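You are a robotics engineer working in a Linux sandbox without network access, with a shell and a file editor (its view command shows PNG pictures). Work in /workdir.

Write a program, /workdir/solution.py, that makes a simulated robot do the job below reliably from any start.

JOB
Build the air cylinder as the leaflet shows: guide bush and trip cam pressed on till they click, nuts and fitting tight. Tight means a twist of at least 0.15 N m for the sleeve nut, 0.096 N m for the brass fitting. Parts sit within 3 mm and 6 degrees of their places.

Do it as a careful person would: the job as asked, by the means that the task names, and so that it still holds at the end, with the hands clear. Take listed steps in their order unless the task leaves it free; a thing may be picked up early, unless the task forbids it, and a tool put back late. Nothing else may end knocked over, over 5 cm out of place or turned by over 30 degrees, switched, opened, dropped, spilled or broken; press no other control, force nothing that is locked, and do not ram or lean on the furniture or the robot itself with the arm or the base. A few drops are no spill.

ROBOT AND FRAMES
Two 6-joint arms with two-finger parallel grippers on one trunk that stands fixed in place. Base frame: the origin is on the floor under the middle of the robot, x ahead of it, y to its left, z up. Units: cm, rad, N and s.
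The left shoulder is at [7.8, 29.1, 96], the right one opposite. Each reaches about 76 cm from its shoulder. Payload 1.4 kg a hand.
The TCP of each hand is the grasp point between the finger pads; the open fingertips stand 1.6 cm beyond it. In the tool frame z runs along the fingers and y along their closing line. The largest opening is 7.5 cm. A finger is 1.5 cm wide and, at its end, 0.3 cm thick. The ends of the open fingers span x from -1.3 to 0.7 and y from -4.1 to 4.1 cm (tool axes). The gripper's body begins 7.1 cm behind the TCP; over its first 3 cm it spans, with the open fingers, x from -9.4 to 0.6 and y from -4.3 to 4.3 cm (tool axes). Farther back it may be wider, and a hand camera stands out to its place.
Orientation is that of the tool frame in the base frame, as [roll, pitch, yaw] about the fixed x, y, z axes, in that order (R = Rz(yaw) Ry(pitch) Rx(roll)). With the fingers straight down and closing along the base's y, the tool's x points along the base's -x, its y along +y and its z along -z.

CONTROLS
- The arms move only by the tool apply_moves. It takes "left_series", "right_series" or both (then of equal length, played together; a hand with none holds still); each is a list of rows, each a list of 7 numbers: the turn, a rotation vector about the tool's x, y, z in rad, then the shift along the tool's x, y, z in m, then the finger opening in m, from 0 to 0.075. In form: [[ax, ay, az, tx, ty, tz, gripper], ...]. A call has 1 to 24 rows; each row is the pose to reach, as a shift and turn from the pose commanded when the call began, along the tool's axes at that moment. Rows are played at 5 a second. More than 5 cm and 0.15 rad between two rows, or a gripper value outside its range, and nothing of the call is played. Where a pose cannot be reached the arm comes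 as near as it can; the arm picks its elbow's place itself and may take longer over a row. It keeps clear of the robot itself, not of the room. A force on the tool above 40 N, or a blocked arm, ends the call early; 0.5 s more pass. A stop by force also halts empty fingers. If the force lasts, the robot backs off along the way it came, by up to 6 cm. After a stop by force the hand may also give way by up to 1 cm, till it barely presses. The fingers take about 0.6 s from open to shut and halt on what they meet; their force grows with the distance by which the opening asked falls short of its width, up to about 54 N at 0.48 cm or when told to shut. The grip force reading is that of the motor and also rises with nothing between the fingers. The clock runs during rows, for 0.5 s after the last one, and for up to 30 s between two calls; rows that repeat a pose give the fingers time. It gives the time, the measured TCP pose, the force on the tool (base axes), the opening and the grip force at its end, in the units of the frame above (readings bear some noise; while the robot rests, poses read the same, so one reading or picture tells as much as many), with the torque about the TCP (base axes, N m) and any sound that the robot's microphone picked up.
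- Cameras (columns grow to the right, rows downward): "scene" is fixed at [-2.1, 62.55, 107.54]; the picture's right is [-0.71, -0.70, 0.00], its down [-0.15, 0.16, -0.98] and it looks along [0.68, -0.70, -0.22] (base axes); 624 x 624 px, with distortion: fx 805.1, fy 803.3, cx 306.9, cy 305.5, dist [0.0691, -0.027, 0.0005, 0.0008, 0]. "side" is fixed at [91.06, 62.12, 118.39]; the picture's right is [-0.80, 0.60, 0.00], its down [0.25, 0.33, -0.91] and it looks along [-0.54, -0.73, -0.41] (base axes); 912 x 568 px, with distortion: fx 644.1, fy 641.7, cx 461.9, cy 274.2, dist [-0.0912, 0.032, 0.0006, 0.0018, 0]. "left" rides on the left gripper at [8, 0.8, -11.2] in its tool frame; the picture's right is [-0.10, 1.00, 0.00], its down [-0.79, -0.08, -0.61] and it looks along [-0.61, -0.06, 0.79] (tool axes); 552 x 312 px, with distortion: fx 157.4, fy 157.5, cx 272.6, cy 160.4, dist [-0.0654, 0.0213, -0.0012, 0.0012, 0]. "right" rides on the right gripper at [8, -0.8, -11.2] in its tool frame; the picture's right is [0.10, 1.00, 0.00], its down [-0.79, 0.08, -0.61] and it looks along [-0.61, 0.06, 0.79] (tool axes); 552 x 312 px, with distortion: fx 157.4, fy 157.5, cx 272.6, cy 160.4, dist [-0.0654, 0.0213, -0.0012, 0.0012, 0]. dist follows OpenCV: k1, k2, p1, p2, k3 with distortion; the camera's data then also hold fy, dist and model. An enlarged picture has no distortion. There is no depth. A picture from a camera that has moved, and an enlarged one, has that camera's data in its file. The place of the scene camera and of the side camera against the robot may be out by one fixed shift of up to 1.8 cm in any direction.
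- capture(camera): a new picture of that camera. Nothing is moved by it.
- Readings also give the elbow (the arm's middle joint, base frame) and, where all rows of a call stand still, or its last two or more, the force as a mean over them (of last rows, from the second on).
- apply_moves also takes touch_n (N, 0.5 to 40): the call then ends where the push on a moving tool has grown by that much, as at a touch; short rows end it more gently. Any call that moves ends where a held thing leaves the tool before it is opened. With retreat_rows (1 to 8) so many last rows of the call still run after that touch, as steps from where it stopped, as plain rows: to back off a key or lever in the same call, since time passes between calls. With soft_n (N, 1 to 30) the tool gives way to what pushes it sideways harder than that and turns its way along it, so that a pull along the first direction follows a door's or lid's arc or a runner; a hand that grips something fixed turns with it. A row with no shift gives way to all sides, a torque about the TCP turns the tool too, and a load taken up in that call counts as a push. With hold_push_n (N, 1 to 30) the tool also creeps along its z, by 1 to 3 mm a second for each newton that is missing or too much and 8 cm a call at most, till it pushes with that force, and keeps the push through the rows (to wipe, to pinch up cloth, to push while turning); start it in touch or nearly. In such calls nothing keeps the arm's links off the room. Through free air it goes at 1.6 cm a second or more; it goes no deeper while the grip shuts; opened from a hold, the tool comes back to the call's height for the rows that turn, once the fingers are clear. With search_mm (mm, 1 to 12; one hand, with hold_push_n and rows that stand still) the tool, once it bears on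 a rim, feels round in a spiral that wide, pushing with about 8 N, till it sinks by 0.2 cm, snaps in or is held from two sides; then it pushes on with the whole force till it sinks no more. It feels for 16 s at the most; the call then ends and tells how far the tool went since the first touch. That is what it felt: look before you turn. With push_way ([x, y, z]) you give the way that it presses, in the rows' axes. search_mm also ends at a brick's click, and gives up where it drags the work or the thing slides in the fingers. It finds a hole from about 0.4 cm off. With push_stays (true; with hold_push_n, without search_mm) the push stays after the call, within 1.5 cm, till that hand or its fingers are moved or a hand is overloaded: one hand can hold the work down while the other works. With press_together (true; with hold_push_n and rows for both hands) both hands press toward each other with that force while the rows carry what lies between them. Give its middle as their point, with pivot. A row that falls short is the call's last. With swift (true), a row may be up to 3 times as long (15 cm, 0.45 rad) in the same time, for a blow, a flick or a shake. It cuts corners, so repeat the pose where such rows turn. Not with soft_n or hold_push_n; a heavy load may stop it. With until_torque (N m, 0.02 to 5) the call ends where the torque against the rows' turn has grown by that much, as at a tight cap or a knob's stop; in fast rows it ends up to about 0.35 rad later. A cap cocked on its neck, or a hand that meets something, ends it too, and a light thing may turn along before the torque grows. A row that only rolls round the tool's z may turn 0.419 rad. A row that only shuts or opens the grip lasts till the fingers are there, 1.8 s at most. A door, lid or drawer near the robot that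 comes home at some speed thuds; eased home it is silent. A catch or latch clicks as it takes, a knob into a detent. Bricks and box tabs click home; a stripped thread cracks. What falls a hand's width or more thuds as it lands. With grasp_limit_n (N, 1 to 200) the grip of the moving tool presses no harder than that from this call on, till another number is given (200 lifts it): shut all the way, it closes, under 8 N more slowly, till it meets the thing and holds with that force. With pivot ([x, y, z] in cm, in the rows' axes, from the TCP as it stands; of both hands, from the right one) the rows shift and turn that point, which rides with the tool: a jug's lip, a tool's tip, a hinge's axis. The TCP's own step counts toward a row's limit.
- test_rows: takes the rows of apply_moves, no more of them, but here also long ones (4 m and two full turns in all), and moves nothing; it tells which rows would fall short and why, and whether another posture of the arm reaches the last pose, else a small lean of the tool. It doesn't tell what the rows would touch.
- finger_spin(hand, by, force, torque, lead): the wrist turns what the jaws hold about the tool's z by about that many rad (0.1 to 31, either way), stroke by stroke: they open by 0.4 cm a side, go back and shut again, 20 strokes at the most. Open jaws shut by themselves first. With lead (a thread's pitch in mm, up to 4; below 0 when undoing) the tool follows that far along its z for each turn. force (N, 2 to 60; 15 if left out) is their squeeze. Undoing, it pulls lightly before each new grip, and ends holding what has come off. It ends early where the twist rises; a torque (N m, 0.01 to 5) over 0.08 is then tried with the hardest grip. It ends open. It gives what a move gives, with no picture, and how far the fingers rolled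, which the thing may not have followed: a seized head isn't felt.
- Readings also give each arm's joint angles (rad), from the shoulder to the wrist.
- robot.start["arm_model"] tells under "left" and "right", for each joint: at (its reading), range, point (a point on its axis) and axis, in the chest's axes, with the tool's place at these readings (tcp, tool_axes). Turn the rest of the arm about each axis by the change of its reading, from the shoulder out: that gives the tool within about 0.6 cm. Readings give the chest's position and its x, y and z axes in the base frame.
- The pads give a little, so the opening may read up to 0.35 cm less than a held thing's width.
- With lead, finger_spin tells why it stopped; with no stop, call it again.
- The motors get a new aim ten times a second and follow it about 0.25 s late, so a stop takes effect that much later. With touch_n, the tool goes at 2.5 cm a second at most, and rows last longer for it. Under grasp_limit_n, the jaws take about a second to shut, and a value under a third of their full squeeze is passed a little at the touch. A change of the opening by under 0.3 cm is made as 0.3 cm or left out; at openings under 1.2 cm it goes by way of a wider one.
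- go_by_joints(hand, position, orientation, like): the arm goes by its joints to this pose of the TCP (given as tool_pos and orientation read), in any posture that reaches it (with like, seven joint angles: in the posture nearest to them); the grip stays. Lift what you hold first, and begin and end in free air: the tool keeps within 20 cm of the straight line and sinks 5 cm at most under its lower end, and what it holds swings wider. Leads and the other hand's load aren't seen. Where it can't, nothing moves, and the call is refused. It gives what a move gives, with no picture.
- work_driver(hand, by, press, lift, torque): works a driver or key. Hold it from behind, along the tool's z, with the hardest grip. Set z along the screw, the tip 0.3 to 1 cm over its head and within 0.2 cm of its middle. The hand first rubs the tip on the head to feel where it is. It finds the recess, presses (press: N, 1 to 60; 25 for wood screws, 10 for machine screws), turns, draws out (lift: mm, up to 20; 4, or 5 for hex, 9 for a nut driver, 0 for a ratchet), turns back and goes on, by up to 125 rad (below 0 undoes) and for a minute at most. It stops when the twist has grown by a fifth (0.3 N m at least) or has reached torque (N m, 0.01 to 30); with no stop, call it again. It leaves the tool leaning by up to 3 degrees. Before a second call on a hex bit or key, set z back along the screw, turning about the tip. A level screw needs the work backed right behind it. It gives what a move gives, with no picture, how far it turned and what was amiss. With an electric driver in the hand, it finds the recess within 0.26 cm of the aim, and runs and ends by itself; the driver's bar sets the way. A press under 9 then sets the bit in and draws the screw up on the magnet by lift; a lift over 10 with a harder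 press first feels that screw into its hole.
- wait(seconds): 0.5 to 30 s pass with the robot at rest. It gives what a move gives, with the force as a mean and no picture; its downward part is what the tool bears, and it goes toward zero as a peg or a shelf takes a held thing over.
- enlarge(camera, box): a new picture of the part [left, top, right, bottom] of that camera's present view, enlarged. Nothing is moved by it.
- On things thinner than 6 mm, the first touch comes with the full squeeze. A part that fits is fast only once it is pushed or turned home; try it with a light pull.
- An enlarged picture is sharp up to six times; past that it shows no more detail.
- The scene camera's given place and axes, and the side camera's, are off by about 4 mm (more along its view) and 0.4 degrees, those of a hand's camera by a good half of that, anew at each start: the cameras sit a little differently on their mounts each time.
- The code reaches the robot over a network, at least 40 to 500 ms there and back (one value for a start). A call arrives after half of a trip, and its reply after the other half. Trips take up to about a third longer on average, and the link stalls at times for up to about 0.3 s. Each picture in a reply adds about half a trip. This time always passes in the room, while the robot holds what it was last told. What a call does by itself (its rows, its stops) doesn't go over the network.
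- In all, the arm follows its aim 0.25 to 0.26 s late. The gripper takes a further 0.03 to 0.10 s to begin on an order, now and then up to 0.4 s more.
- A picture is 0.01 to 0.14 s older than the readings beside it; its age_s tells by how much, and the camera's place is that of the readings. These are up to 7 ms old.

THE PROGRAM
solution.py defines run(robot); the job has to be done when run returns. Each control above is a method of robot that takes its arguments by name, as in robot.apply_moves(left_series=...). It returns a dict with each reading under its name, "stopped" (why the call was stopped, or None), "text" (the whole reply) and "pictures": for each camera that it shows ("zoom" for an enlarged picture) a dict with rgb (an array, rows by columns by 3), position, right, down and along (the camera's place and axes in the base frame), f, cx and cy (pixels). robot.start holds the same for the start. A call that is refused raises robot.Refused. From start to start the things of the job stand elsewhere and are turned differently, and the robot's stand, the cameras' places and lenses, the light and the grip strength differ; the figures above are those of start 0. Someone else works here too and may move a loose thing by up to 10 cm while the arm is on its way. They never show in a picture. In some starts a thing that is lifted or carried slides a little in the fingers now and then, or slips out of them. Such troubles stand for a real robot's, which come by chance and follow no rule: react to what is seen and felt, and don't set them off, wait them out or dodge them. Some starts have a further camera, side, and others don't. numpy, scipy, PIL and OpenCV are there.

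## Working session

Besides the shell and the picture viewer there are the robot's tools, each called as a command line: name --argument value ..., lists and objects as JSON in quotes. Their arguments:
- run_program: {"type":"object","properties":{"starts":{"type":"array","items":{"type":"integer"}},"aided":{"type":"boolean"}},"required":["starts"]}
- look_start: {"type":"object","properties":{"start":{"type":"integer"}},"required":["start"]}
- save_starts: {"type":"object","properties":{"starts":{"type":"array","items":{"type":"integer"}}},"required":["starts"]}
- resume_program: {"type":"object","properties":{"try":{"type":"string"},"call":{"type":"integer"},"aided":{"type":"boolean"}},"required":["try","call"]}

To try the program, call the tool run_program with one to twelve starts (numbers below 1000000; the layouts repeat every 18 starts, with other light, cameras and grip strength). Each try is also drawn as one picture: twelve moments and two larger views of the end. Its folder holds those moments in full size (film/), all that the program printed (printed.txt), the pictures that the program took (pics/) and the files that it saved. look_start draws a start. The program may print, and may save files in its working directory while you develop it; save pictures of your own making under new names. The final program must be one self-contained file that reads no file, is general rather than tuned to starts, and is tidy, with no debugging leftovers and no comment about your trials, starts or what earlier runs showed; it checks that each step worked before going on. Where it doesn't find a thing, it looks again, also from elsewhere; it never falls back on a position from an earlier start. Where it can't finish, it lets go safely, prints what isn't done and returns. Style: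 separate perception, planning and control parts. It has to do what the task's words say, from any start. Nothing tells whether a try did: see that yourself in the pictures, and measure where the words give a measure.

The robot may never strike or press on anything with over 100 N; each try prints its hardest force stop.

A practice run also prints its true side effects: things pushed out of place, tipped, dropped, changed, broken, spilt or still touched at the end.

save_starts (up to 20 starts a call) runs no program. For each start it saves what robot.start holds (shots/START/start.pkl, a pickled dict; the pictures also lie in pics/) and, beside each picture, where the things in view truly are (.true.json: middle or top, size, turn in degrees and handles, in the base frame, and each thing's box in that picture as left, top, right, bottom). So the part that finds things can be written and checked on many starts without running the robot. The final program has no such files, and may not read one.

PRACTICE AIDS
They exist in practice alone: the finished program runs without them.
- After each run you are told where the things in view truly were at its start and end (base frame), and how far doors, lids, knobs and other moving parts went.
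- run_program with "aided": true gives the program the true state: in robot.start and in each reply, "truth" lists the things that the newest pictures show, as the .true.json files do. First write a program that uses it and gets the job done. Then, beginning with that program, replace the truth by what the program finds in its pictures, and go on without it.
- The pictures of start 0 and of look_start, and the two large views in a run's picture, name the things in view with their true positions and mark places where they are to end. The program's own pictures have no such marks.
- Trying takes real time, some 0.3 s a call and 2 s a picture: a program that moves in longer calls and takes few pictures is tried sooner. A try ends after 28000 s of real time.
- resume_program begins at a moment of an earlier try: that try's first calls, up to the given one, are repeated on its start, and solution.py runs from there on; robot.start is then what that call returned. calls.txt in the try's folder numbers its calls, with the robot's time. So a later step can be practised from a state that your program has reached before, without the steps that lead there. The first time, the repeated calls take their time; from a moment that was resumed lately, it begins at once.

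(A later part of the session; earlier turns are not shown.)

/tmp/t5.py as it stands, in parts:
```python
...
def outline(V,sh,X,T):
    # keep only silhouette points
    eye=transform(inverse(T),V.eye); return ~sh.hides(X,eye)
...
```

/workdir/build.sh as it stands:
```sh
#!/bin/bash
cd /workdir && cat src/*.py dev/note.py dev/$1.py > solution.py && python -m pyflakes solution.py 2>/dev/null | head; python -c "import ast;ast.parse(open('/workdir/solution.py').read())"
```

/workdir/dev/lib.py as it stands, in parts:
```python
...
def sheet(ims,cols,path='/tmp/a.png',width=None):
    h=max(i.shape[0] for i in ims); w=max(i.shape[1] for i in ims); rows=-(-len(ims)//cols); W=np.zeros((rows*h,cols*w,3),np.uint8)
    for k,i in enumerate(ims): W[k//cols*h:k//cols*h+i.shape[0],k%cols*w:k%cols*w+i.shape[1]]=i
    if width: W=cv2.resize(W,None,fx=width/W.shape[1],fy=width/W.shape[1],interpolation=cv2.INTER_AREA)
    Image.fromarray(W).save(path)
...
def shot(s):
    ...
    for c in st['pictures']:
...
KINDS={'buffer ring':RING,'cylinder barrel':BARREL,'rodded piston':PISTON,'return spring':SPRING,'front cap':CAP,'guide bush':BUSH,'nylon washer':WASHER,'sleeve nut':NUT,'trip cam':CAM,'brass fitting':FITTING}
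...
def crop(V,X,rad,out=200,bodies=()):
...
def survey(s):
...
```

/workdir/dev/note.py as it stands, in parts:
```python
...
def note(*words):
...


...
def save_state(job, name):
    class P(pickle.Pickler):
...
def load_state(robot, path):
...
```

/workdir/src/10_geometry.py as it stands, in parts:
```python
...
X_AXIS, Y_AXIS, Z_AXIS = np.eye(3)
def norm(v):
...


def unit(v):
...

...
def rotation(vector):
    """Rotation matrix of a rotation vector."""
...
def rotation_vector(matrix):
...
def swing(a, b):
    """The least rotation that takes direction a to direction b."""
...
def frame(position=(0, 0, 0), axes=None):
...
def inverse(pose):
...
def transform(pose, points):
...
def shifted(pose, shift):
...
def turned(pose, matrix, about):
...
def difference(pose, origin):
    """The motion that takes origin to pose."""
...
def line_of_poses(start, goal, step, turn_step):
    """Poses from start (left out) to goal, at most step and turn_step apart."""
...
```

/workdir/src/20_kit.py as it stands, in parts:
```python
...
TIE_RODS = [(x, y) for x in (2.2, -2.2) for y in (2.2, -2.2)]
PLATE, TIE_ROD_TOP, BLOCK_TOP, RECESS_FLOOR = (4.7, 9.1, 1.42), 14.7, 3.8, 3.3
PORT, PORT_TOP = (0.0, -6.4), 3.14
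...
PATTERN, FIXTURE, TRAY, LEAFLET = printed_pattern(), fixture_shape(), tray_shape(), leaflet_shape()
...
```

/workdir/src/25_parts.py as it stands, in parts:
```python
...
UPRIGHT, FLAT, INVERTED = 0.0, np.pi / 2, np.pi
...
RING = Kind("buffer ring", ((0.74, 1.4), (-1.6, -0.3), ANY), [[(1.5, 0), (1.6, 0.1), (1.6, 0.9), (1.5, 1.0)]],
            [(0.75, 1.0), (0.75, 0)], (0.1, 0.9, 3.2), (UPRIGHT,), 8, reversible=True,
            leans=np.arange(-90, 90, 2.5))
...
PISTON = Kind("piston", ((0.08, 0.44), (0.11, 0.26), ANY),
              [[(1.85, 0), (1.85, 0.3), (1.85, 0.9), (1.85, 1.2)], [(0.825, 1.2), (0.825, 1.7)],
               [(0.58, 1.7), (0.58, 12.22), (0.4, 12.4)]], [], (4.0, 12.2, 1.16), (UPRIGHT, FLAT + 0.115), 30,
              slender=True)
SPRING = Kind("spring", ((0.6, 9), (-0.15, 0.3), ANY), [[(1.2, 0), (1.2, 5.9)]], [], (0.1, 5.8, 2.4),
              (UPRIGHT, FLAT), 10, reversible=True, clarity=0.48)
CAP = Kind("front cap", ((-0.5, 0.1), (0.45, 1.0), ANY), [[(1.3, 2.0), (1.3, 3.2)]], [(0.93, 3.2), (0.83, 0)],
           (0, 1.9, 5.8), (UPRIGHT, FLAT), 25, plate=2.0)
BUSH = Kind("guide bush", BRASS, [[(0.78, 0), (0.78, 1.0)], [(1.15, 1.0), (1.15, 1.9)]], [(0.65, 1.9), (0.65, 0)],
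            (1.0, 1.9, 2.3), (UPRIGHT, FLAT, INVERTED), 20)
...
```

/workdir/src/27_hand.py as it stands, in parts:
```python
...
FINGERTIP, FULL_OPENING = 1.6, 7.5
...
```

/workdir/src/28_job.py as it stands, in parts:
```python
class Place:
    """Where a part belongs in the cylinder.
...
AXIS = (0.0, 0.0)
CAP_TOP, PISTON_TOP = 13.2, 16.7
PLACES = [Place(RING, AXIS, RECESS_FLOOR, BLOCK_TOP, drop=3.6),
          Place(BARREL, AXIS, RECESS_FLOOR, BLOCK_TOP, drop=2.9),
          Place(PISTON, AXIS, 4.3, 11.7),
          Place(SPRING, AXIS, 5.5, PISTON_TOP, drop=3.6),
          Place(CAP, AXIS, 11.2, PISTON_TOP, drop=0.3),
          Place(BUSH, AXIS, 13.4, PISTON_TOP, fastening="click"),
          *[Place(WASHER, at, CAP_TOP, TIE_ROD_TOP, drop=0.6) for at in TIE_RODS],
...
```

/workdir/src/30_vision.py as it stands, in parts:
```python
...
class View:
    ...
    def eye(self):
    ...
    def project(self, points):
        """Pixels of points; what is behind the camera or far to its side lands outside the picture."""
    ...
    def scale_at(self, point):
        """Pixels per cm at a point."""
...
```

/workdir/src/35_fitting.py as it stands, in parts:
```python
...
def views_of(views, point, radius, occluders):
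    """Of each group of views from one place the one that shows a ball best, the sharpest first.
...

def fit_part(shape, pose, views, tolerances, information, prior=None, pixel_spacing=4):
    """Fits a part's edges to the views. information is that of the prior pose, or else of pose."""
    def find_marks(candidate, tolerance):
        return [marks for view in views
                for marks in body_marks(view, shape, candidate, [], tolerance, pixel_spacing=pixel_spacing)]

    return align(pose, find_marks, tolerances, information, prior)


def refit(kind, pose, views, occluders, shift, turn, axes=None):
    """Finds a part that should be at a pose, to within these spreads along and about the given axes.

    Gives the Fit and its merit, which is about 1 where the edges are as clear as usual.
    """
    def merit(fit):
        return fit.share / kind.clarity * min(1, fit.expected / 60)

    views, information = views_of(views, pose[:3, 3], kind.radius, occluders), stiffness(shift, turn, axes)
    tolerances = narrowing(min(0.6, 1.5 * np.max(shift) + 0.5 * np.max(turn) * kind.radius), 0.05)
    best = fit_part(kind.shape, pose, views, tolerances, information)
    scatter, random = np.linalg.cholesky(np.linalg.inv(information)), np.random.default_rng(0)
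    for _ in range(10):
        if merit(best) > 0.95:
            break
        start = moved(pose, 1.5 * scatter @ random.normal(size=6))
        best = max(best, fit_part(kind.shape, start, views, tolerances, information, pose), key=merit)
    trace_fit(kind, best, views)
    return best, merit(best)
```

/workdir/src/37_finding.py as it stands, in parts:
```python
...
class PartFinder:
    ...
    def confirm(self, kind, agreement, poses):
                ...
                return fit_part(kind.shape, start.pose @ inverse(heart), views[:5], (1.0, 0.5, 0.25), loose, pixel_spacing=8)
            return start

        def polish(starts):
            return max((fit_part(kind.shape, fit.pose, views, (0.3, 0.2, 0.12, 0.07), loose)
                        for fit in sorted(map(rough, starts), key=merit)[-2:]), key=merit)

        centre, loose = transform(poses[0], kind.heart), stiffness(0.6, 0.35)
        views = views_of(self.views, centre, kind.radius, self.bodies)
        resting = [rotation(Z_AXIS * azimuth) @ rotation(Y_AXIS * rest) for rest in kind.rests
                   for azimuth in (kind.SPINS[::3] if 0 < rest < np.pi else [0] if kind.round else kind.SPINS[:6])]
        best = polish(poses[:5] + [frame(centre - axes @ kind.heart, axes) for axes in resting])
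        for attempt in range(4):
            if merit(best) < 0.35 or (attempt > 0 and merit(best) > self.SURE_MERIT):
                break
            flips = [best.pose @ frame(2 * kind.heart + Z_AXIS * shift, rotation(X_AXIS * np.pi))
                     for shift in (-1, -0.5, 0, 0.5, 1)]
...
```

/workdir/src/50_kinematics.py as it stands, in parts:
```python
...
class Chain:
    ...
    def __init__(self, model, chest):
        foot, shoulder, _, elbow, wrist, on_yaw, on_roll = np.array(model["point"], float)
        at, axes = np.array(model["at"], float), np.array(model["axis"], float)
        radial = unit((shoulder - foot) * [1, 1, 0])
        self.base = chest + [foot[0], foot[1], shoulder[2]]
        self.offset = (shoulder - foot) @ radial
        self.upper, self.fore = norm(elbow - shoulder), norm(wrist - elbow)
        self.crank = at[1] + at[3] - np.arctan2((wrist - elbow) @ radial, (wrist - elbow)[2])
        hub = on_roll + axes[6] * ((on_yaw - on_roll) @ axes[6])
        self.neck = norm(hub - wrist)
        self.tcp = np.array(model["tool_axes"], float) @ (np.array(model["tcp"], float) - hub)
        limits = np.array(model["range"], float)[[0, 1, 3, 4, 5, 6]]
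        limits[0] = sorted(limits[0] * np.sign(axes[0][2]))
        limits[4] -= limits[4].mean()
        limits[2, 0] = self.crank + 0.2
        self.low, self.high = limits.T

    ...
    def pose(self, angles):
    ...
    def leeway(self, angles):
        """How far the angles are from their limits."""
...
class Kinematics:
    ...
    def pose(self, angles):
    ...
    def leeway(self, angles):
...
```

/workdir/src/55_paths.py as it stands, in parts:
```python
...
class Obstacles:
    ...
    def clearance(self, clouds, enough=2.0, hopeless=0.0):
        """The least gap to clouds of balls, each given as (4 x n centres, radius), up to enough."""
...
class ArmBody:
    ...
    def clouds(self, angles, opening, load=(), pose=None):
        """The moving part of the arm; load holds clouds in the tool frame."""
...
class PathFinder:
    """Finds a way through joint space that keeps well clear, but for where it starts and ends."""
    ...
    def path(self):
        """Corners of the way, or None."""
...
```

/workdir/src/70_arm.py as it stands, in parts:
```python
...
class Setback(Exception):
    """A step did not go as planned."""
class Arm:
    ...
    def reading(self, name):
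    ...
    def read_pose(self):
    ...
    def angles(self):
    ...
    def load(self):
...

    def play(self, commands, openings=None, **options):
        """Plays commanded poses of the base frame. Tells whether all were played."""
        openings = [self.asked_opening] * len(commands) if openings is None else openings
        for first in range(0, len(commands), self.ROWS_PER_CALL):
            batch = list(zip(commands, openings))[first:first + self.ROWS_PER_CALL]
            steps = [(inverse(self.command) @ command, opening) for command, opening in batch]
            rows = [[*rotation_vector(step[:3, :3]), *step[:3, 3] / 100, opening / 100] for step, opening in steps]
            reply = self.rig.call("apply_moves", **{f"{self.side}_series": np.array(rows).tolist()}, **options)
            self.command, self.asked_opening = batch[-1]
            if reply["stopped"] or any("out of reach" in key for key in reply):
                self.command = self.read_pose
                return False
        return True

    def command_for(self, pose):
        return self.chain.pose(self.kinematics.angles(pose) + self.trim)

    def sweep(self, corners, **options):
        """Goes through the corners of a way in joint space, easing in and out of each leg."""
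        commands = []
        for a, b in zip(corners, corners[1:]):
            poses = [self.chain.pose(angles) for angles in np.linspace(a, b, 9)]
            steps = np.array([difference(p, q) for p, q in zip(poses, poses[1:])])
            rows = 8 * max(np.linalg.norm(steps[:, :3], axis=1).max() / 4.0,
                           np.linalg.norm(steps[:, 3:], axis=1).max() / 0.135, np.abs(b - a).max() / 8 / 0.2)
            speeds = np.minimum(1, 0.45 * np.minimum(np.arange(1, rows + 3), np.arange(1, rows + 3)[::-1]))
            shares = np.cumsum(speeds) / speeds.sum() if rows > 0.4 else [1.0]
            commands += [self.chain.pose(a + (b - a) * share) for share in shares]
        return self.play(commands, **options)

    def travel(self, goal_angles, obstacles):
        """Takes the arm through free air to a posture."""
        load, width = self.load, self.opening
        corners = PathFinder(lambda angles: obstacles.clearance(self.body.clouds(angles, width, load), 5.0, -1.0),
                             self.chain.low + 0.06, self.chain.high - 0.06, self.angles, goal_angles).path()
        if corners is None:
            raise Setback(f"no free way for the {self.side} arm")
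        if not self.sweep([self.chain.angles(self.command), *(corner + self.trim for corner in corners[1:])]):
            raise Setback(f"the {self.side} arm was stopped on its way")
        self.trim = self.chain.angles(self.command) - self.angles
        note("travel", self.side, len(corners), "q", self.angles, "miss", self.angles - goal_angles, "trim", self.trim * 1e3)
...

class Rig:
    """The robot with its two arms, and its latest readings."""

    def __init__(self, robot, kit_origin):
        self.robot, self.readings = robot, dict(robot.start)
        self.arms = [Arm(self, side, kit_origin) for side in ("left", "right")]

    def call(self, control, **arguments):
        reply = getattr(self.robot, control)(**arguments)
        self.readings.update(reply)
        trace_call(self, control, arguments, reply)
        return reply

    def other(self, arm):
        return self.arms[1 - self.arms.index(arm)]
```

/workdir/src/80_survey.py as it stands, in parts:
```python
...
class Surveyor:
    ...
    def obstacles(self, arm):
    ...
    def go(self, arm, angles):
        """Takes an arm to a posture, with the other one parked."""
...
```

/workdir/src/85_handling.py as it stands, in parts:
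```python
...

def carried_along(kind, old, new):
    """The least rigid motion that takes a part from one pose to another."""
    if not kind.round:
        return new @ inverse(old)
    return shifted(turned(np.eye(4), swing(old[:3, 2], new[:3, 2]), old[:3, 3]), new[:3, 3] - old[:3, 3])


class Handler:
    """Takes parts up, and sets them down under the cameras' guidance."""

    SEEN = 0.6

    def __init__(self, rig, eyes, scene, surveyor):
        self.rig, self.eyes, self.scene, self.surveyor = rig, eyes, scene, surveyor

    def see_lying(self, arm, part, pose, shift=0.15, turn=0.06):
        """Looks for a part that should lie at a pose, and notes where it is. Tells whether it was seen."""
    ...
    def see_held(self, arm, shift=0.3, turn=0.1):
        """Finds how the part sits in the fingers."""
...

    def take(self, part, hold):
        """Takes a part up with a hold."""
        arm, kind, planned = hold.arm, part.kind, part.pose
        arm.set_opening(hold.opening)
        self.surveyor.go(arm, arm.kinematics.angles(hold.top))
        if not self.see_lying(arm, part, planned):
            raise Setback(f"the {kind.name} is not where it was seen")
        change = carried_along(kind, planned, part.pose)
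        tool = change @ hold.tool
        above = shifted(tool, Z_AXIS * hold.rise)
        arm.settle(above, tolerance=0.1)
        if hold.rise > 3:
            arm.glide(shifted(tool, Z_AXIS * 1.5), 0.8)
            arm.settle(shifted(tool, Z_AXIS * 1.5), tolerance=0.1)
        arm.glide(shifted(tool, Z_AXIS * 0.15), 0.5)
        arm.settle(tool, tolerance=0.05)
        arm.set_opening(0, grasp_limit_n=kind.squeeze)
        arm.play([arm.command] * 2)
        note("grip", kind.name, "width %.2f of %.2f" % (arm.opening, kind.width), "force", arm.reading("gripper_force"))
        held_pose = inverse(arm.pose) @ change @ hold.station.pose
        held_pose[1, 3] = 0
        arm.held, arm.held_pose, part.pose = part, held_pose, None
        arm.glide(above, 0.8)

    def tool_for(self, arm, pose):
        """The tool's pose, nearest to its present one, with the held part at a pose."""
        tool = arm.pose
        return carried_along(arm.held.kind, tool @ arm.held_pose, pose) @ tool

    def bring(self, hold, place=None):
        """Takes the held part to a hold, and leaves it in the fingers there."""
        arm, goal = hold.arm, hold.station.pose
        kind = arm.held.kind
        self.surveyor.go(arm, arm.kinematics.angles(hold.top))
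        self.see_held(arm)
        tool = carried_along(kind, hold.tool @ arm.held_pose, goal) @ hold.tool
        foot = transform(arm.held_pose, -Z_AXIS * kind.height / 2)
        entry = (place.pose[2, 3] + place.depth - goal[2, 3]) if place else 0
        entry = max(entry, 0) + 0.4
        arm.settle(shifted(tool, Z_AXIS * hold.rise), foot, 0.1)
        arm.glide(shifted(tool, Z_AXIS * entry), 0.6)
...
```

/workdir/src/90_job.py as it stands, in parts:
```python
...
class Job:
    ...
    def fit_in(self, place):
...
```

```bash
cd /workdir && grep "travel" runs/012_start46/log.txt | cut -c1-200 | sed 's/  */ /g' | head -20;  grep " hand " runs/012_start46/log.txt | cut -c1-200 | sed 's/  */ /g'| tail -14
```

```text
 3 4 #1 travel right 2 q [-0.216 -0.404 1.107 1.2 -0.014 -0.003] miss [-0.016 -0.004 0.007 -0. -0.014 -0.003] trim [16.298 3.57 -6.662 0.471 13.823 2.836]
 4 6 #2 travel left 2 q [-0.63 0.124 1.741 1.094 -0.069 -0.367] miss [-0.001 0.005 -0.008 0.007 0.002 -0.006] trim [ 0.86 -5.417 8.172 -7.292 -2.152 6.272]
 18 15 #14 travel left 2 q [-0.194 0.359 1.423 1.27 0.207 1.153] miss [ 0.002 -0.005 0.007 -0.006 -0.004 0.004] trim [-1.487 -0.41 0.843 -0.794 1.578 2.729]
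 25 20 #20 travel left 2 q [-0.574 0.468 1.274 1.261 -0.11 -0.779] miss [-0. -0.007 0.015 -0.012 0.006 0.003] trim [ -1.351 6.988 -14.634 11.691 -4.352 0.048]
 32 24 #26 travel left 2 q [ 0.186 -0.403 1.103 1.206 -0.022 -0.008] miss [-0.014 -0.003 0.003 0.006 -0.022 -0.008] trim [ 13.055 9.935 -17.295 5.726 17.963 7.606]
 35 27 #27 travel right 2 q [ 0.419 -0.091 1.74 1.284 0.043 0.138] miss [ 0.022 -0.003 -0.007 0. 0.016 0.006] trim [-5.693 6.346 0.62 0.262 -2.516 -2.968]
 51 38 #39 travel right 2 q [-0.006 0.279 1.526 1.225 -0.176 -1.377] miss [ 0.001 -0.002 0.008 -0.004 0.003 0.007] trim [ -7.128 8.268 -6.952 4.721 -5.45 -10.361]
 57 43 #44 travel right 2 q [0.432 0.267 1.546 1.116 0.136 0.601] miss [-0.002 0.012 -0.013 0.011 -0.005 -0.011] trim [-5.195 -4.2 6.44 -6.188 -0.275 0.519]
 63 47 #50 travel right 2 q [-0.202 -0.385 1.071 1.213 0.009 0.004] miss [-0.002 0.015 -0.029 0.013 0.009 0.004] trim [ -3.462 -18.76 35.125 -18.916 -8.858 -3.621]
 166 84 #59 travel left 2 q [-0.205 0.108 2.537 0.522 -0.03 -1.791] miss [ 0.009 0.015 -0.028 0.012 0.02 0.004] trim [ 4.297 -4.891 10.305 -6.51 -2.527 4.009]
 196 105 #78 travel left 3 q [-0.612 0.424 2.11 0.538 -0.018 -0.574] miss [ 0.01 -0.002 0.007 -0.006 -0. 0.002] trim [-3.118 2.01 -6.871 5.157 0.892 2.554]
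 270 145 #101 travel left 2 q [ 0.211 -0.405 1.113 1.19 0.005 0.004] miss [ 0.011 -0.005 0.013 -0.01 0.005 0.004] trim [-11.205 6.642 -14.858 9.089 -7.286 -2.104]
 278 152 #103 travel right 3 q [ 0.909 1.053 1.042 1.056 -0.239 1.13 ] miss [-0.005 -0.033 0.062 -0.035 -0.006 -0.007] trim [ 1.604 14.344 -27.028 16.386 -2.941 3.71 ]
 324 173 #122 travel right 4 q [ 0.303 0.669 1.627 0.768 -0.247 1.53 ] miss [-0.006 0.002 -0.006 0.007 0. -0.013] trim [ 4.138 1.685 -1.377 -3.36 -2.328 7.479]
 402 210 #146 travel right 3 q [ 0.148 0.875 1.518 0.858 -0.702 1.226] miss [-0.001 -0.007 0.009 -0.008 0.004 0.008] trim [ 0.95 8.136 -8.217 8.518 -4.429 -4.763]
 439 232 #163 travel right 3 q [ 0.969 0.832 1.122 1.272 0.735 -1.403] miss [-0. 0.002 -0.003 0.003 -0.001 0.003] trim [ 0.467 -0.329 -0.248 -2.228 0.91 -4.842]
 514 276 #202 travel right 2 q [-0.206 -0.394 1.078 1.212 -0.006 -0.008] miss [-0.006 0.006 -0.022 0.012 -0.006 -0.008] trim [ 5.588 -8.671 21.582 -14.94 4.405 6.225]
 518 281 #203 travel left 2 q [-0.112 0.711 1.284 1.228 0.536 1.773] miss [-0.009 0.004 -0.018 0.013 -0.007 -0.007] trim [-1.826 2.685 3.483 -3.485 0.101 4.667]
 546 300 #220 travel left 3 q [-0.788 0.804 0.646 1.305 -0.331 -0.679] miss [ 0.004 0.002 -0.006 0.004 -0. -0.001] trim [-1.181 -1.421 2.17 -1.579 -1.723 0.208]
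 602 334 #257 travel left 2 q [-0.255 0.981 0.682 1.27 0.509 1.195] miss [-0.006 -0.008 0.026 -0.027 -0.005 -0.009] trim [ 4.349 3.655 -15.949 16.368 4.838 12.228]
 357 189 #143 hand right doubt 0.18 share 0.60 found 256 [-0.062 0.104 -0.053 -0. 0.001 -0.001]
 406 210 #148 hand right doubt 0.25 share 0.52 found 259 [-0.026 0.05 0.074 -0.002 -0.008 0.004]
 441 232 #165 hand right doubt 0.30 share 0.59 found 237 [-0.081 0.181 0.023 0.003 -0.002 -0. ]
 472 249 #183 hand right doubt 0.21 share 0.65 found 477 [-0.114 -0.102 -0.077 -0. -0.003 0.004]
 495 262 #197 hand right doubt 0.18 share 0.64 found 450 [ 0.005 -0.026 0.006 0.001 -0.001 0.001]
 520 281 #205 hand left doubt 0.28 share 0.63 found 354 [ 0.003 0.078 -0.012 0.003 -0.002 0.001]
 548 300 #222 hand left doubt 0.36 share 0.67 found 164 [ 0.003 -0.013 0.051 -0.001 -0.002 0.001]
 571 312 #236 hand left doubt 0.21 share 0.66 found 353 [-0.203 -0.125 -0.016 0. 0.001 -0.002]
 593 326 #253 hand left doubt 0.22 share 0.63 found 335 [ 0.059 0.055 0.058 -0. -0.002 0.002]
 604 334 #259 hand left doubt 0.22 share 0.60 found 301 [-0.016 0.037 -0.041 0.002 0.002 0.002]
 634 356 #280 hand left doubt 0.28 share 0.71 found 374 [ 0.046 0.004 0.023 0.001 -0.002 0.001]
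 655 371 #298 hand left doubt 0.22 share 0.68 found 442 [-0.01 0.035 0.01 -0.001 0. 0.001]
 681 389 #313 hand left doubt 0.23 share 0.62 found 500 [-0.051 -0.046 -0.048 0.003 0.002 -0.001]
 705 410 #321 hand right doubt 0.25 share 0.69 found 180 [ 0. -0.036 0.009 -0.001 0. -0.001]
```

```bash
cd /workdir && cat > dev/e8.py <<'E'
def run(robot):
    rig = Rig(robot, np.zeros(3)); arm = rig.arms[0]
    q = np.array([-0.5, 0.6, 1.3, 0.9, 0.2, 0.6])
    arm.sweep([arm.angles, q])
    def err(): return (10 * (arm.read_pose[:3, 3] - arm.command[:3, 3])).round(1)
    note("arrive", err(), arm.command[:3, 3])
    for i in range(3):
        rig.call("wait", seconds=0.5); note("wait", err())
    for i in range(4):
        arm.play([arm.command]); note("hold1", err())
    for i in range(3):
        arm.play([arm.command] * 4); note("hold4", err())
    rng = np.random.default_rng(1)
    for rows, hold in ((1, 0), (1, 3), (4, 0), (4, 3), (1, 8)):
        out = []
        for i in range(7):
            step = unit(rng.normal(size=3)) * (0.15 if i % 2 else 0.4)
            goal = shifted(arm.command, step)
            arm.play([shifted(arm.command, step * (k + 1) / rows) for k in range(rows)] + [goal] * hold)
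            e = err()
            rig.call("wait", seconds=0.5)
            note(rows, hold, "step", (10 * step).round(1), "err", e, "later", err(), "joints", ((arm.angles - arm.chain.angles(arm.command)) * 1e3).round(0))
E
./build.sh e8
```

```text
(no output)
```

run_program --starts '[52]' --aided true

```text
start 52: the program ran to its end; ended at 120 s after 81 calls; force stops 0; side effects: none; picture: runs/013_start52/film.png
truly, at the start (base frame, cm): buffer ring middle [65.8, 15.2, 75.3], turned 76.0 degrees; cylinder barrel middle [37.1, 17.3, 79.0], turned -41.0 degrees; rodded piston middle [65.0, 27.8, 81.0], turned -41.0 degrees; return spring middle [44.0, 20.6, 77.8], turned -149.0 degrees; front cap middle [51.2, 15.8, 76.4], turned 117.0 degrees; nylon washer middle [41.6, 8.8, 75.9], turned -90.0 degrees; nylon washer middle [41.6, 3.6, 75.9], turned -90.0 degrees; nylon washer middle [41.6, -1.6, 75.9], turned -90.0 degrees; nylon washer middle [41.6, -6.8, 75.9], turned -90.0 degrees; guide bush middle [35.1, 26.3, 75.7], turned -54.0 degrees; sleeve nut middle [34.2, -0.3, 75.9], turned -116.0 degrees; sleeve nut middle [36.0, -20.8, 75.9], turned 134.0 degrees; sleeve nut middle [66.3, -5.6, 75.9], turned 36.0 degrees; sleeve nut middle [45.3, -5.2, 75.9], turned 81.0 degrees; trip cam middle [63.8, -22.4, 76.0], turned 6.0 degrees; brass fitting middle [44.1, 14.9, 75.7], turned 46.0 degrees
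truly, at the end (base frame, cm): buffer ring middle [65.8, 15.2, 75.3], turned 76.0 degrees; cylinder barrel middle [37.1, 17.3, 79.0], turned -41.0 degrees; rodded piston middle [65.0, 27.8, 81.0], turned -41.0 degrees; return spring middle [44.0, 20.6, 77.8], turned -149.0 degrees; front cap middle [51.2, 15.8, 76.4], turned 117.0 degrees; nylon washer middle [41.6, 8.8, 75.9], turned -90.0 degrees; nylon washer middle [41.6, 3.6, 75.9], turned -90.0 degrees; nylon washer middle [41.6, -1.6, 75.9], turned -90.0 degrees; nylon washer middle [41.6, -6.8, 75.9], turned -90.0 degrees; guide bush middle [35.1, 26.3, 75.7], turned -54.0 degrees; sleeve nut middle [34.2, -0.3, 75.9], turned -116.0 degrees; sleeve nut middle [36.0, -20.8, 75.9], turned 134.0 degrees; sleeve nut middle [66.3, -5.6, 75.9], turned 36.0 degrees; sleeve nut middle [45.3, -5.2, 75.9], turned 81.0 degrees; trip cam middle [63.8, -22.4, 76.0], turned 6.0 degrees; brass fitting middle [44.1, 14.9, 75.7], turned 46.0 degrees
```

```bash
cd /workdir && cat runs/013_start52/log.txt | sed 's/  */ /g'
```

```text
 2 3 #1 arrive [-0.4 0.3 0.8] [46.603 6.849 91.545]
 3 4 #2 wait [-0.5 0.2 0.9]
 3 6 #3 wait [-0.4 0.2 0.9]
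 4 7 #4 wait [-0.4 0.2 0.9]
 5 8 #5 hold1 [-0.4 0.2 0.9]
 6 9 #6 hold1 [-0.4 0.2 0.9]
 6 10 #7 hold1 [-0.4 0.1 0.9]
 7 11 #8 hold1 [-0.3 0.1 0.9]
 8 12 #9 hold4 [-0.3 0.1 0.9]
 9 14 #10 hold4 [-0.3 0.1 0.8]
 10 15 #11 hold4 [-0.3 0.1 0.8]
 12 18 #13 1 0 step [1.5 3.5 1.4] err [ 0.2 -0.4 -0.3] later [ 0.2 -0.3 -0.3] joints [-1. 0. 2. -4. -1. -3.]
 13 20 #15 1 0 step [-1.2 0.8 0.4] err [ 0.5 -0.6 -0.3] later [ 0.5 -0.5 -0.3] joints [-1. 1. -1. -3. -1. -3.]
 14 22 #17 1 0 step [-2.5 2.7 1.7] err [ 1.1 -0.4 -0.3] later [ 1.1 -0.4 -0.4] joints [ 0. 4. -4. -2. -1. -3.]
 16 24 #19 1 0 step [0.7 0.1 1.3] err [ 0.6 -0.4 -0.3] later [ 0.5 -0.4 -0.3] joints [-1. 0. 1. -4. -2. -4.]
 17 26 #21 1 0 step [-3.3 -0.7 -2.2] err [-0.3 0.8 -1. ] later [-0.4 0.8 -1.1] joints [ 1. 0. 3. -0. -1. 1.]
 19 28 #23 1 0 step [ 1.3 0.1 -0.7] err [-0.2 0.9 0.4] later [0. 0.7 0.6] joints [ 1. -4. 5. -3. -2. -1.]
 20 31 #25 1 0 step [-3.8 -1.2 0. ] err [-0.5 0.3 -1.3] later [-0.5 0.2 -1.4] joints [-1. 2. 2. -1. -1. 2.]
 22 33 #27 1 3 step [-0.7 3.1 2.4] err [-0. -0.7 -0.6] later [-0. -0.7 -0.6] joints [-2. 0. 2. -4. -1. -2.]
 24 36 #29 1 3 step [-1.2 -0.9 -0.1] err [ 0.9 -0.3 -0.3] later [ 0.9 -0.3 -0.3] joints [ 0. 3. -3. -1. -0. 1.]
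 26 39 #31 1 3 step [-3.2 1.6 1.7] err [ 0.2 -0.1 -0.8] later [ 0.1 -0.1 -0.8] joints [-1. 1. 1. -2. -1. 1.]
 28 42 #33 1 3 step [ 1.3 -0.7 -0.2] err [-0.5 0.2 0.5] later [-0.5 0.2 0.5] joints [ 0. -4. 5. -3. 1. 1.]
 30 44 #35 1 3 step [3.6 1.2 1.2] err [-0.2 -0.7 0.5] later [-0.1 -0.6 0.6] joints [-2. -3. 3. -4. -2. -3.]
 32 47 #37 1 3 step [-0.4 -1.4 0.1] err [ 0.3 -0.3 0.4] later [ 0.3 -0.3 0.4] joints [-0. -3. 4. -6. 0. 0.]
 34 50 #39 1 3 step [ 0.3 -3.5 -1.9] err [-0.3 0.4 1.1] later [-0.3 0.4 1.1] joints [ 1. -4. 3. 0. 1. 3.]
 37 53 #41 4 0 step [-0.3 -4. -0.4] err [ 0.1 -0.4 0.5] later [ 0.2 -0.5 0.5] joints [-0. -2. 2. -3. 2. 1.]
 39 56 #43 4 0 step [ 0.3 0.1 -1.5] err [-0.3 -0.5 1.2] later [-0.4 -0.5 1.1] joints [-0. -3. 1. -0. 4. 2.]
 41 58 #45 4 0 step [2.1 3.2 1.1] err [ 0. -1. 0.3] later [ 0.1 -1. 0.3] joints [-1. -2. 2. -5. -0. -5.]
 42 61 #47 4 0 step [-1. 0.9 -0.6] err [-0.8 -0.7 -0.4] later [-0.9 -0.6 -0.5] joints [-1. 1. -0. 1. 1. -4.]
 44 64 #49 4 0 step [ 2.1 -2.6 2.2] err [-0.2 -0.7 0.5] later [-0.2 -0.7 0.5] joints [-0. -4. 6. -7. 3. -2.]
 47 67 #51 4 0 step [-0. -1.5 -0.4] err [ 0.3 -0.6 0.7] later [ 0.3 -0.6 0.8] joints [-0. -2. 0. -2. 1. -1.]
 48 70 #53 4 0 step [ 0.2 1.1 -3.8] err [-1.5 -0.2 0. ] later [-1.5 -0.2 0.1] joints [-1. -3. 5. 0. 2. -1.]
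 50 73 #55 4 3 step [-3.6 0.7 -1.5] err [-0.7 -0.1 -0.3] later [-0.7 -0.1 -0.3] joints [ 0. 1. -1. 4. 3. 1.]
 52 77 #57 4 3 step [ 0.2 0.6 -1.4] err [-1.1 -0.1 -0.4] later [-1.2 -0.1 -0.4] joints [-0. -0. 2. 2. 3. 0.]
 55 80 #59 4 3 step [ 0.8 3.8 -0.9] err [-1.3 -0.5 -1.1] later [-1.3 -0.4 -1.1] joints [-2. -1. 6. -3. -0. -6.]
 56 83 #61 4 3 step [-1.1 1. 0.3] err [-0.9 -0.5 0. ] later [-1. -0.5 0. ] joints [-2. -2. 3. -1. -2. -6.]
 59 87 #63 4 3 step [ 2. -0.8 -3.4] err [-1.1 -0.5 0.9] later [-1. -0.5 0.9] joints [-2. -1. -3. 5. 0. -4.]
 61 90 #65 4 3 step [-0.2 -0.7 1.3] err [-0.8 0.2 -0.4] later [-0.7 0.2 -0.4] joints [-1. -2. 4. -2. -2. -4.]
 64 94 #67 4 3 step [ 0.4 -3.2 -2.4] err [-0.8 0.4 0.6] later [-0.8 0.4 0.5] joints [ 0. -4. 4. -0. 2. 1.]
 67 97 #69 1 8 step [ 2.7 2.1 -2. ] err [-0.7 0.1 0.5] later [-0.6 0.1 0.5] joints [-0. -3. 3. -1. 0. -3.]
 70 101 #71 1 8 step [-0. 1. 1.1] err [ 0.2 -0.5 0.5] later [ 0.2 -0.5 0.5] joints [-1. -1. -0. -2. -1. -4.]
 73 105 #73 1 8 step [ 3.8 1.1 -0.4] err [0.6 0.3 1.1] later [0.6 0.3 1.1] joints [ 1. -2. -1. -0. -1. -2.]
 76 109 #75 1 8 step [-0.2 0.6 -1.4] err [ 0.6 -0.3 1.1] later [ 0.6 -0.3 1.1] joints [-0. -1. -3. 0. -2. -3.]
 79 113 #77 1 8 step [-0.4 0.1 -4. ] err [ 0.1 -0.1 1. ] later [ 0.1 -0.1 1. ] joints [-1. -0. -4. 3. -3. -5.]
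 81 116 #79 1 8 step [ 0.4 -0.9 1.1] err [0.2 0.1 0.6] later [0.3 0.1 0.6] joints [-0. -2. 0. -1. -2. -3.]
 84 120 #81 1 8 step [-0.4 1.9 3.5] err [ 0.5 -0.5 -0.9] later [ 0.6 -0.5 -0.8] joints [-1. 4. -3. -1. -3. -3.]
```

```bash
cd /workdir
python - <<'E'
def sub(p,a,b,n=1):
    s=open(p).read(); assert a in s,(p,a); open(p,'w').write(s.replace(a,b) if n==0 else s.replace(a,b,n))
sub('src/50_kinematics.py',"self.crank + 0.2","self.crank + 0.3")
sub('src/20_kit.py',"14.7, 3.8, 3.3","14.7, 3.8, 3.2")
sub('src/28_job.py',"Place(PISTON, AXIS, 4.3, 11.7)","Place(PISTON, AXIS, 4.2, 11.6)")
sub('src/28_job.py',"CAP_TOP, PISTON_TOP = 13.2, 16.7","CAP_TOP, PISTON_TOP = 13.1, 16.6")
sub('src/28_job.py',"Place(CAP, AXIS, 11.2,","Place(CAP, AXIS, 11.1,")
sub('src/28_job.py',"Place(BUSH, AXIS, 13.4,","Place(BUSH, AXIS, 13.3,")
sub('src/25_parts.py',"(UPRIGHT,), 8, reversible=True","(UPRIGHT,), 5, reversible=True")
sub('src/25_parts.py',"[[(1.2, 0), (1.2, 5.9)]], [], (0.1, 5.8, 2.4)","[[(1.2, 0), (1.2, 6.0)]], [], (0.1, 5.9, 2.4)")
sub('src/35_fitting.py','''def fit_part(''','''def fill_coils(view, point, radius):
    """Makes a view show the red coils within a ball as one solid, since only that has a steady outline."""
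    red, green, blue = np.log(cv2.GaussianBlur(view.rgb.astype(np.float32), (0, 0), 0.7) + 6).transpose(2, 0, 1)
    coils = cv2.morphologyEx(np.uint8((red - green > 0.42) & (blue - green > -0.3) & (red > 3.6)), cv2.MORPH_OPEN,
                             np.ones((2, 2), np.uint8) if view.scale_at(point) > 25 else np.ones((1, 1), np.uint8))
    pixels = np.argwhere(coils)[:, ::-1]
    pixels = pixels[np.linalg.norm(pixels - view.project(point), axis=1) < 1.15 * radius * view.scale_at(point)]
    solid = np.zeros_like(view.rgb)
    if len(pixels) > 5:
        cv2.fillConvexPoly(solid, cv2.convexHull(pixels.astype(np.int32)), (100, 100, 100), cv2.LINE_AA)
    view.tone = solid.astype(np.float32)


def views_for(kind, views, centre, occluders):
    """The views to fit a part of a kind to, when it is about at a place."""
    views = views_of(views, centre, kind.radius, occluders)
    for view in views if kind is SPRING else ():
        fill_coils(view, centre, kind.radius + 0.8)
    return views


def fit_part(''')
sub('src/35_fitting.py',"views_of(views, pose[:3, 3], kind.radius, occluders), stiffness","views_for(kind, views, pose[:3, 3], occluders), stiffness")
sub('src/37_finding.py',"views_of(self.views, centre, kind.radius, self.bodies)","views_for(kind, self.views, centre, self.bodies)")
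E
cat > /tmp/t.py <<'E'
exec(open('dev/lib.py').read())
R=pickle.load(open('dev/truthfit.pkl','rb')); ims=[]
for s in (18,21,24,28,30):
    d,V=survey(s); st,tr,o=shot(s%18); P=[r[1] for r in R[s] if KINDS[r[0]] is SPRING][0]
    t=[t for t in tr if 'spring' in t['name']][0]
    occ=[(KINDS[r[0]].shape,r[1]) for r in R[s] if KINDS[r[0]] is not SPRING]+[(FIXTURE,np.eye(4))]
    f,m=refit(SPRING,P,V,occ,0.2,0.1)
    print(s,round(m,2),f.share,f.pose[:3,3],np.degrees(np.arccos(f.pose[2,2])).round(1),t['centre']-o,t['tilt'],t['size'])
    W=views_for(SPRING,V,P[:3,3],occ)
    ims+=[crop(v,P[:3,3],4,200,[(SPRING.shape,f.pose)]) for v in W[:6]]
sheet(ims,6)
E
export OMP_NUM_THREADS=1; python /tmp/t.py
```

```text
18 1.05 0.5057796385382152 [9.685 1.79  2.815] 0.3 [9.7 1.8 3. ] 0 [2.4, 2.4, 5.9]
21 1.15 0.5523516051588727 [-13.6    29.874   2.282] 33.0 [-13.6  29.9   2.3] 34 [2.4, 2.4, 5.9]
24 0.86 0.41463322179540324 [14.198 27.22   2.012] 0.3 [14.2 27.2  2.2] 0 [2.4, 2.4, 5.9]
28 1.3 0.6223611771751152 [-19.119  21.496   3.084] 0.5 [-19.1  21.5   3. ] 0 [2.4, 2.4, 5.9]
30 1.17 0.5622618035578844 [-19.298   1.532   2.812] 1.7 [-19.3   1.6   3. ] 0 [2.4, 2.4, 5.9]
```

View /tmp/a.png

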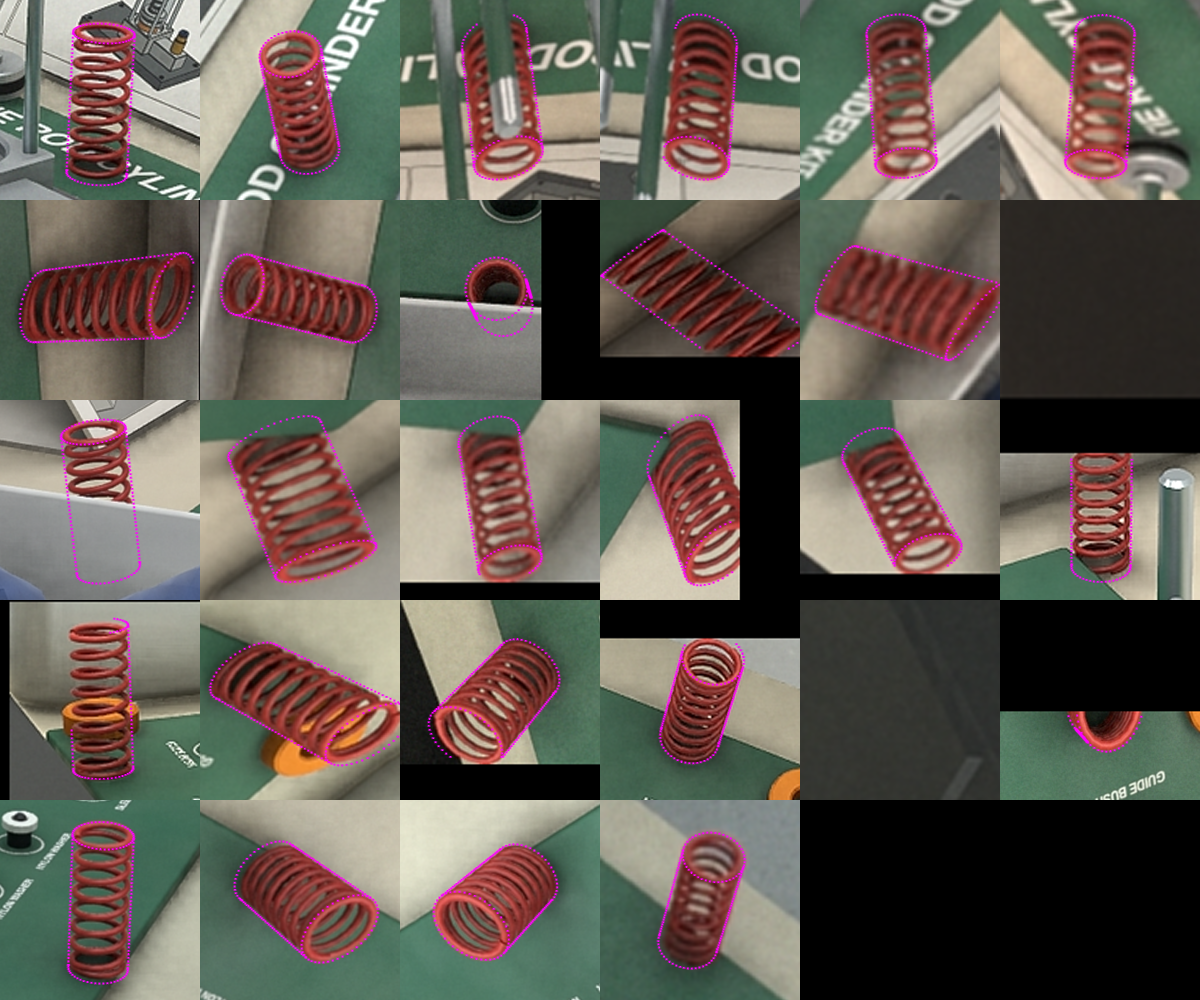

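```bash
cd /workdir && cat > dev/ed.py <<'E'
def sub(p,a,b,n=1):
    p='/workdir/'+p; s=open(p).read(); assert a in s,(p,a); open(p,'w').write(s.replace(a,b) if n==0 else s.replace(a,b,n))
def between(p,a,b,new):
    p='/workdir/'+p; s=open(p).read(); i=s.index(a); j=s.index(b,i+1) if b else len(s); open(p,'w').write(s[:i]+new+s[j:])
E
python - <<'E'
exec(open('dev/ed.py').read())
sub('src/25_parts.py',"[[(1.2, 0), (1.2, 6.0)]], [], (0.1, 5.9, 2.4)","[[(1.2, 0), (1.2, 5.9)]], [], (0.1, 5.8, 2.4)")
between('src/70_arm.py',"    def play(","class Rig:",'''    def play(self, commands, openings=None, **options):
        """Plays commanded poses of the base frame. Tells whether all were played."""
        openings = [self.asked_opening] * len(commands) if openings is None else openings
        for first in range(0, len(commands), self.ROWS_PER_CALL):
            batch = list(zip(commands, openings))[first:first + self.ROWS_PER_CALL]
            steps = [(inverse(self.command) @ command, opening) for command, opening in batch]
            rows = [[*rotation_vector(step[:3, :3]), *step[:3, 3] / 100, opening / 100] for step, opening in steps]
            reply = self.rig.call("apply_moves", **{f"{self.side}_series": np.array(rows).tolist()}, **options)
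            self.command, self.asked_opening = batch[-1]
            fell_short = bool(reply["stopped"]) or any("out of reach" in key for key in reply)
            if fell_short or "hold_push_n" in options:
                self.command, self.trim = self.read_pose, np.zeros(6)
            if fell_short:
                return False
        return True

    def command_for(self, pose):
        angles = self.kinematics.angles(pose)
        if self.chain.leeway(angles) < -0.05:
            raise Setback(f"the {self.side} arm cannot reach there")
        return self.chain.pose(angles + self.trim)

    def sweep(self, corners, **options):
        """Goes through the corners of a way in joint space, easing in and out of each leg."""
        commands = []
        for a, b in zip(corners, corners[1:]):
            poses = [self.chain.pose(angles) for angles in np.linspace(a, b, 9)]
            steps = np.array([difference(p, q) for p, q in zip(poses, poses[1:])])
            rows = 8 * max(np.linalg.norm(steps[:, :3], axis=1).max() / 4.0,
                           np.linalg.norm(steps[:, 3:], axis=1).max() / 0.135, np.abs(b - a).max() / 8 / 0.2)
            speeds = np.minimum(1, 0.45 * np.minimum(np.arange(1, rows + 3), np.arange(1, rows + 3)[::-1]))
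            shares = np.cumsum(speeds) / speeds.sum() if rows > 0.4 else [1.0]
            commands += [self.chain.pose(a + (b - a) * share) for share in shares]
        return self.play(commands, **options)

    def travel(self, goal_angles, obstacles):
        """Takes the arm through free air to a posture."""
        load, width = self.load, self.opening
        corners = PathFinder(lambda angles: obstacles.clearance(self.body.clouds(angles, width, load), 5.0, -1.0),
                             self.chain.low + 0.06, self.chain.high - 0.06, self.angles, goal_angles).path()
        if corners is None:
            raise Setback(f"no free way for the {self.side} arm")
        self.trim = np.zeros(6)
        if not self.sweep([self.chain.angles(self.command), *corners[1:]]):
            raise Setback(f"the {self.side} arm was stopped on its way")
        lag = difference(self.read_pose, self.command)
        note("travel", self.side, len(corners), "q", self.angles, "lag", lag)
        if norm(lag[:3]) > 0.3 or norm(lag[3:]) > 0.015:
            self.command = self.read_pose

    def line_to(self, goal, step):
        return line_of_poses(self.command, self.command_for(goal), step, 0.1)

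    def glide(self, goal, step=1.0, **options):
        """Takes the tool in a straight line to a pose of the kit frame."""
        return self.play(self.line_to(goal, step), **options)

    def settle(self, goal, tolerance, point=(0, 0, 0)):
        """Trims the command till a point of the tool frame is within tolerance (along x, y and z) of
        where it is with the tool at the goal."""
        trace = []
        for _ in range(6):
            miss = transform(goal, point) - transform(self.pose, point)
            trace.append((miss * 10).round(1).tolist())
            if norm(miss / tolerance) < 1:
                break
            turn = difference(goal, self.pose)[3:]
            nearer = shifted(turned(self.pose, rotation(turn * 0.3), transform(self.pose, point)), 0.6 * miss)
            self.trim = self.chain.angles(self.command) - self.angles
            if not self.glide(nearer):
                break
            self.trim = self.chain.angles(self.command) - self.kinematics.angles(goal)
        note("settle", self.side, trace)

    def set_opening(self, opening, **options):
        if abs(opening - self.asked_opening) > 0.05:
            self.play([self.command], [min(opening, FULL_OPENING)], **options)


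''')
between('src/85_handling.py',"def carried_along","class Handler",'''def carried_along(kind, old, new, free_tilt=0.0):
    """The least rigid motion that takes a part from one pose to another; a tilt up to free_tilt is left."""
    turn = rotation_vector(swing(old[:3, 2], new[:3, 2]))
    matrix = rotation(turn * max(0.0, 1 - free_tilt / (norm(turn) + 1e-9))) if kind.round else new[:3, :3] @ old[:3, :3].T
    return shifted(turned(np.eye(4), matrix, old[:3, 3]), new[:3, 3] - old[:3, 3])


''')
between('src/85_handling.py',"    def take(",None,'''    def take(self, part, hold):
        """Takes a part up with a hold."""
        arm, kind, planned = hold.arm, part.kind, part.pose
        arm.set_opening(hold.opening)
        self.surveyor.go(arm, arm.kinematics.angles(hold.top))
        if not self.see_lying(arm, part, planned):
            raise Setback(f"the {kind.name} is not where it was seen")
        change = carried_along(kind, planned, part.pose)
        tool = change @ hold.tool
        if hold.rise > 3:
            arm.play(line_of_poses(arm.command, arm.command_for(shifted(tool, Z_AXIS * hold.rise)), 1, 0.1)
                     + line_of_poses(*(arm.command_for(shifted(tool, Z_AXIS * rise)) for rise in (hold.rise, 2)), 1.2, 0.1))
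        arm.glide(tool, 0.5)
        arm.settle(tool, (0.1, 0.1, 0.07 if kind.height < 2 else 0.12))
        held_pose = inverse(arm.pose) @ change @ hold.station.pose
        held_pose[1, 3] = 0
        rows = [arm.command] * 2 + arm.line_to(shifted(tool, Z_AXIS * hold.rise), 0.9)
        arm.play(rows, [0] * len(rows), grasp_limit_n=kind.squeeze)
        note("grip", kind.name, "width %.2f of %.2f" % (arm.opening, kind.width), "force", arm.reading("gripper_force"))
        arm.held, arm.held_pose, part.pose = part, held_pose, None

    def bring(self, hold, place=None):
        """Takes the held part to a hold, and leaves it in the fingers there."""
        arm, goal = hold.arm, hold.station.pose
        kind, tool = arm.held.kind, hold.tool
        self.surveyor.go(arm, arm.kinematics.angles(hold.top))
        entry = max(place.pose[2, 3] + place.depth - goal[2, 3] if place else 0, 0) + 0.3
        for look in range(2 if place and hold.rise - entry > 3 else 1):
            self.see_held(arm, *((0.1, 0.03) if look else ()))
            tool = carried_along(kind, tool @ arm.held_pose, goal, 0.04 / kind.height) @ tool
            foot, over = transform(arm.held_pose, -Z_AXIS * kind.height / 2), shifted(tool, Z_AXIS * entry)
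            if not look:
                arm.glide(over, 0.9)
        arm.settle(over, (0.05, 0.05, 0.2) if place else (0.2, 0.2, 0.15), foot)
        done = arm.glide(tool, 0.5, touch_n=15) if entry > 0.4 else arm.glide(tool)
        note("lowered", done, "miss", difference(arm.pose, tool), "force", arm.reading("wrist_force"))
        if done and place and goal[2, 3] > place.pose[2, 3] + place.depth - 0.1:
            arm.settle(tool, (0.05, 0.05, 0.2), foot)
        return tool

    def let_go(self, hold):
        """Opens the fingers and rises."""
        arm = hold.arm
        part, tool = arm.held, arm.pose
        part.pose, arm.held = tool @ arm.held_pose, None
        rows = [arm.command] * 2 + arm.line_to(shifted(tool, Z_AXIS * hold.rise), 0.9)
        arm.play(rows, [hold.opening] * len(rows))
''')
E
cat >> src/90_job.py <<'E'

    def fasten(self, place, hold):
        arm = hold.arm
        height = lambda: (arm.pose @ arm.held_pose)[2, 3] - place.kind.height / 2
        if place.fastening == "click":
            for force in (10, 20, 30):
                arm.play([arm.command] * 8, hold_push_n=force, push_way=(-arm.pose[2, :3]).tolist(), grasp_limit_n=50)
                note("pressed", force, "foot %.2f" % height(), arm.reading("wrist_force"), self.rig.readings["text"][-300:].replace("\n", " | "))
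            self.handler.see_held(arm)
E
cat > dev/e9.py <<'E'
def run(robot):
    import glob
    y = np.mean([t['centre'][1] for t in robot.start['truth'] if 'washer' in t['name']]) if False else 0
    first = 3 if robot.start['time_s'] < 400 else 4
    job = load_state(robot, glob.glob('/workdir/runs/012_start%d/state_%d_*.pkl' % ({3: 46, 4: 52}[first], first))[0])
    for arm in job.rig.arms:
        arm.chain.low[2] += 0.1
    for i, place in list(enumerate(PLACES))[first:10]:
        job.fit_in(place)
        save_state(job, str(i + 1))
E
./build.sh e9; ls runs/012_start*/state*; tail -2 runs/012_start46/calls.txt
```

```text
runs/012_start46/state_0_57.pkl
runs/012_start46/state_1_199.pkl
runs/012_start46/state_2_255.pkl
runs/012_start46/state_3_315.pkl
runs/012_start52/state_0_54.pkl
runs/012_start52/state_1_193.pkl
runs/012_start52/state_2_255.pkl
runs/012_start52/state_3_313.pkl
runs/012_start52/state_4_376.pkl
runs/012_start52/state_5_437.pkl
322 410.2 s enlarge
323 410.3 s enlarge
```

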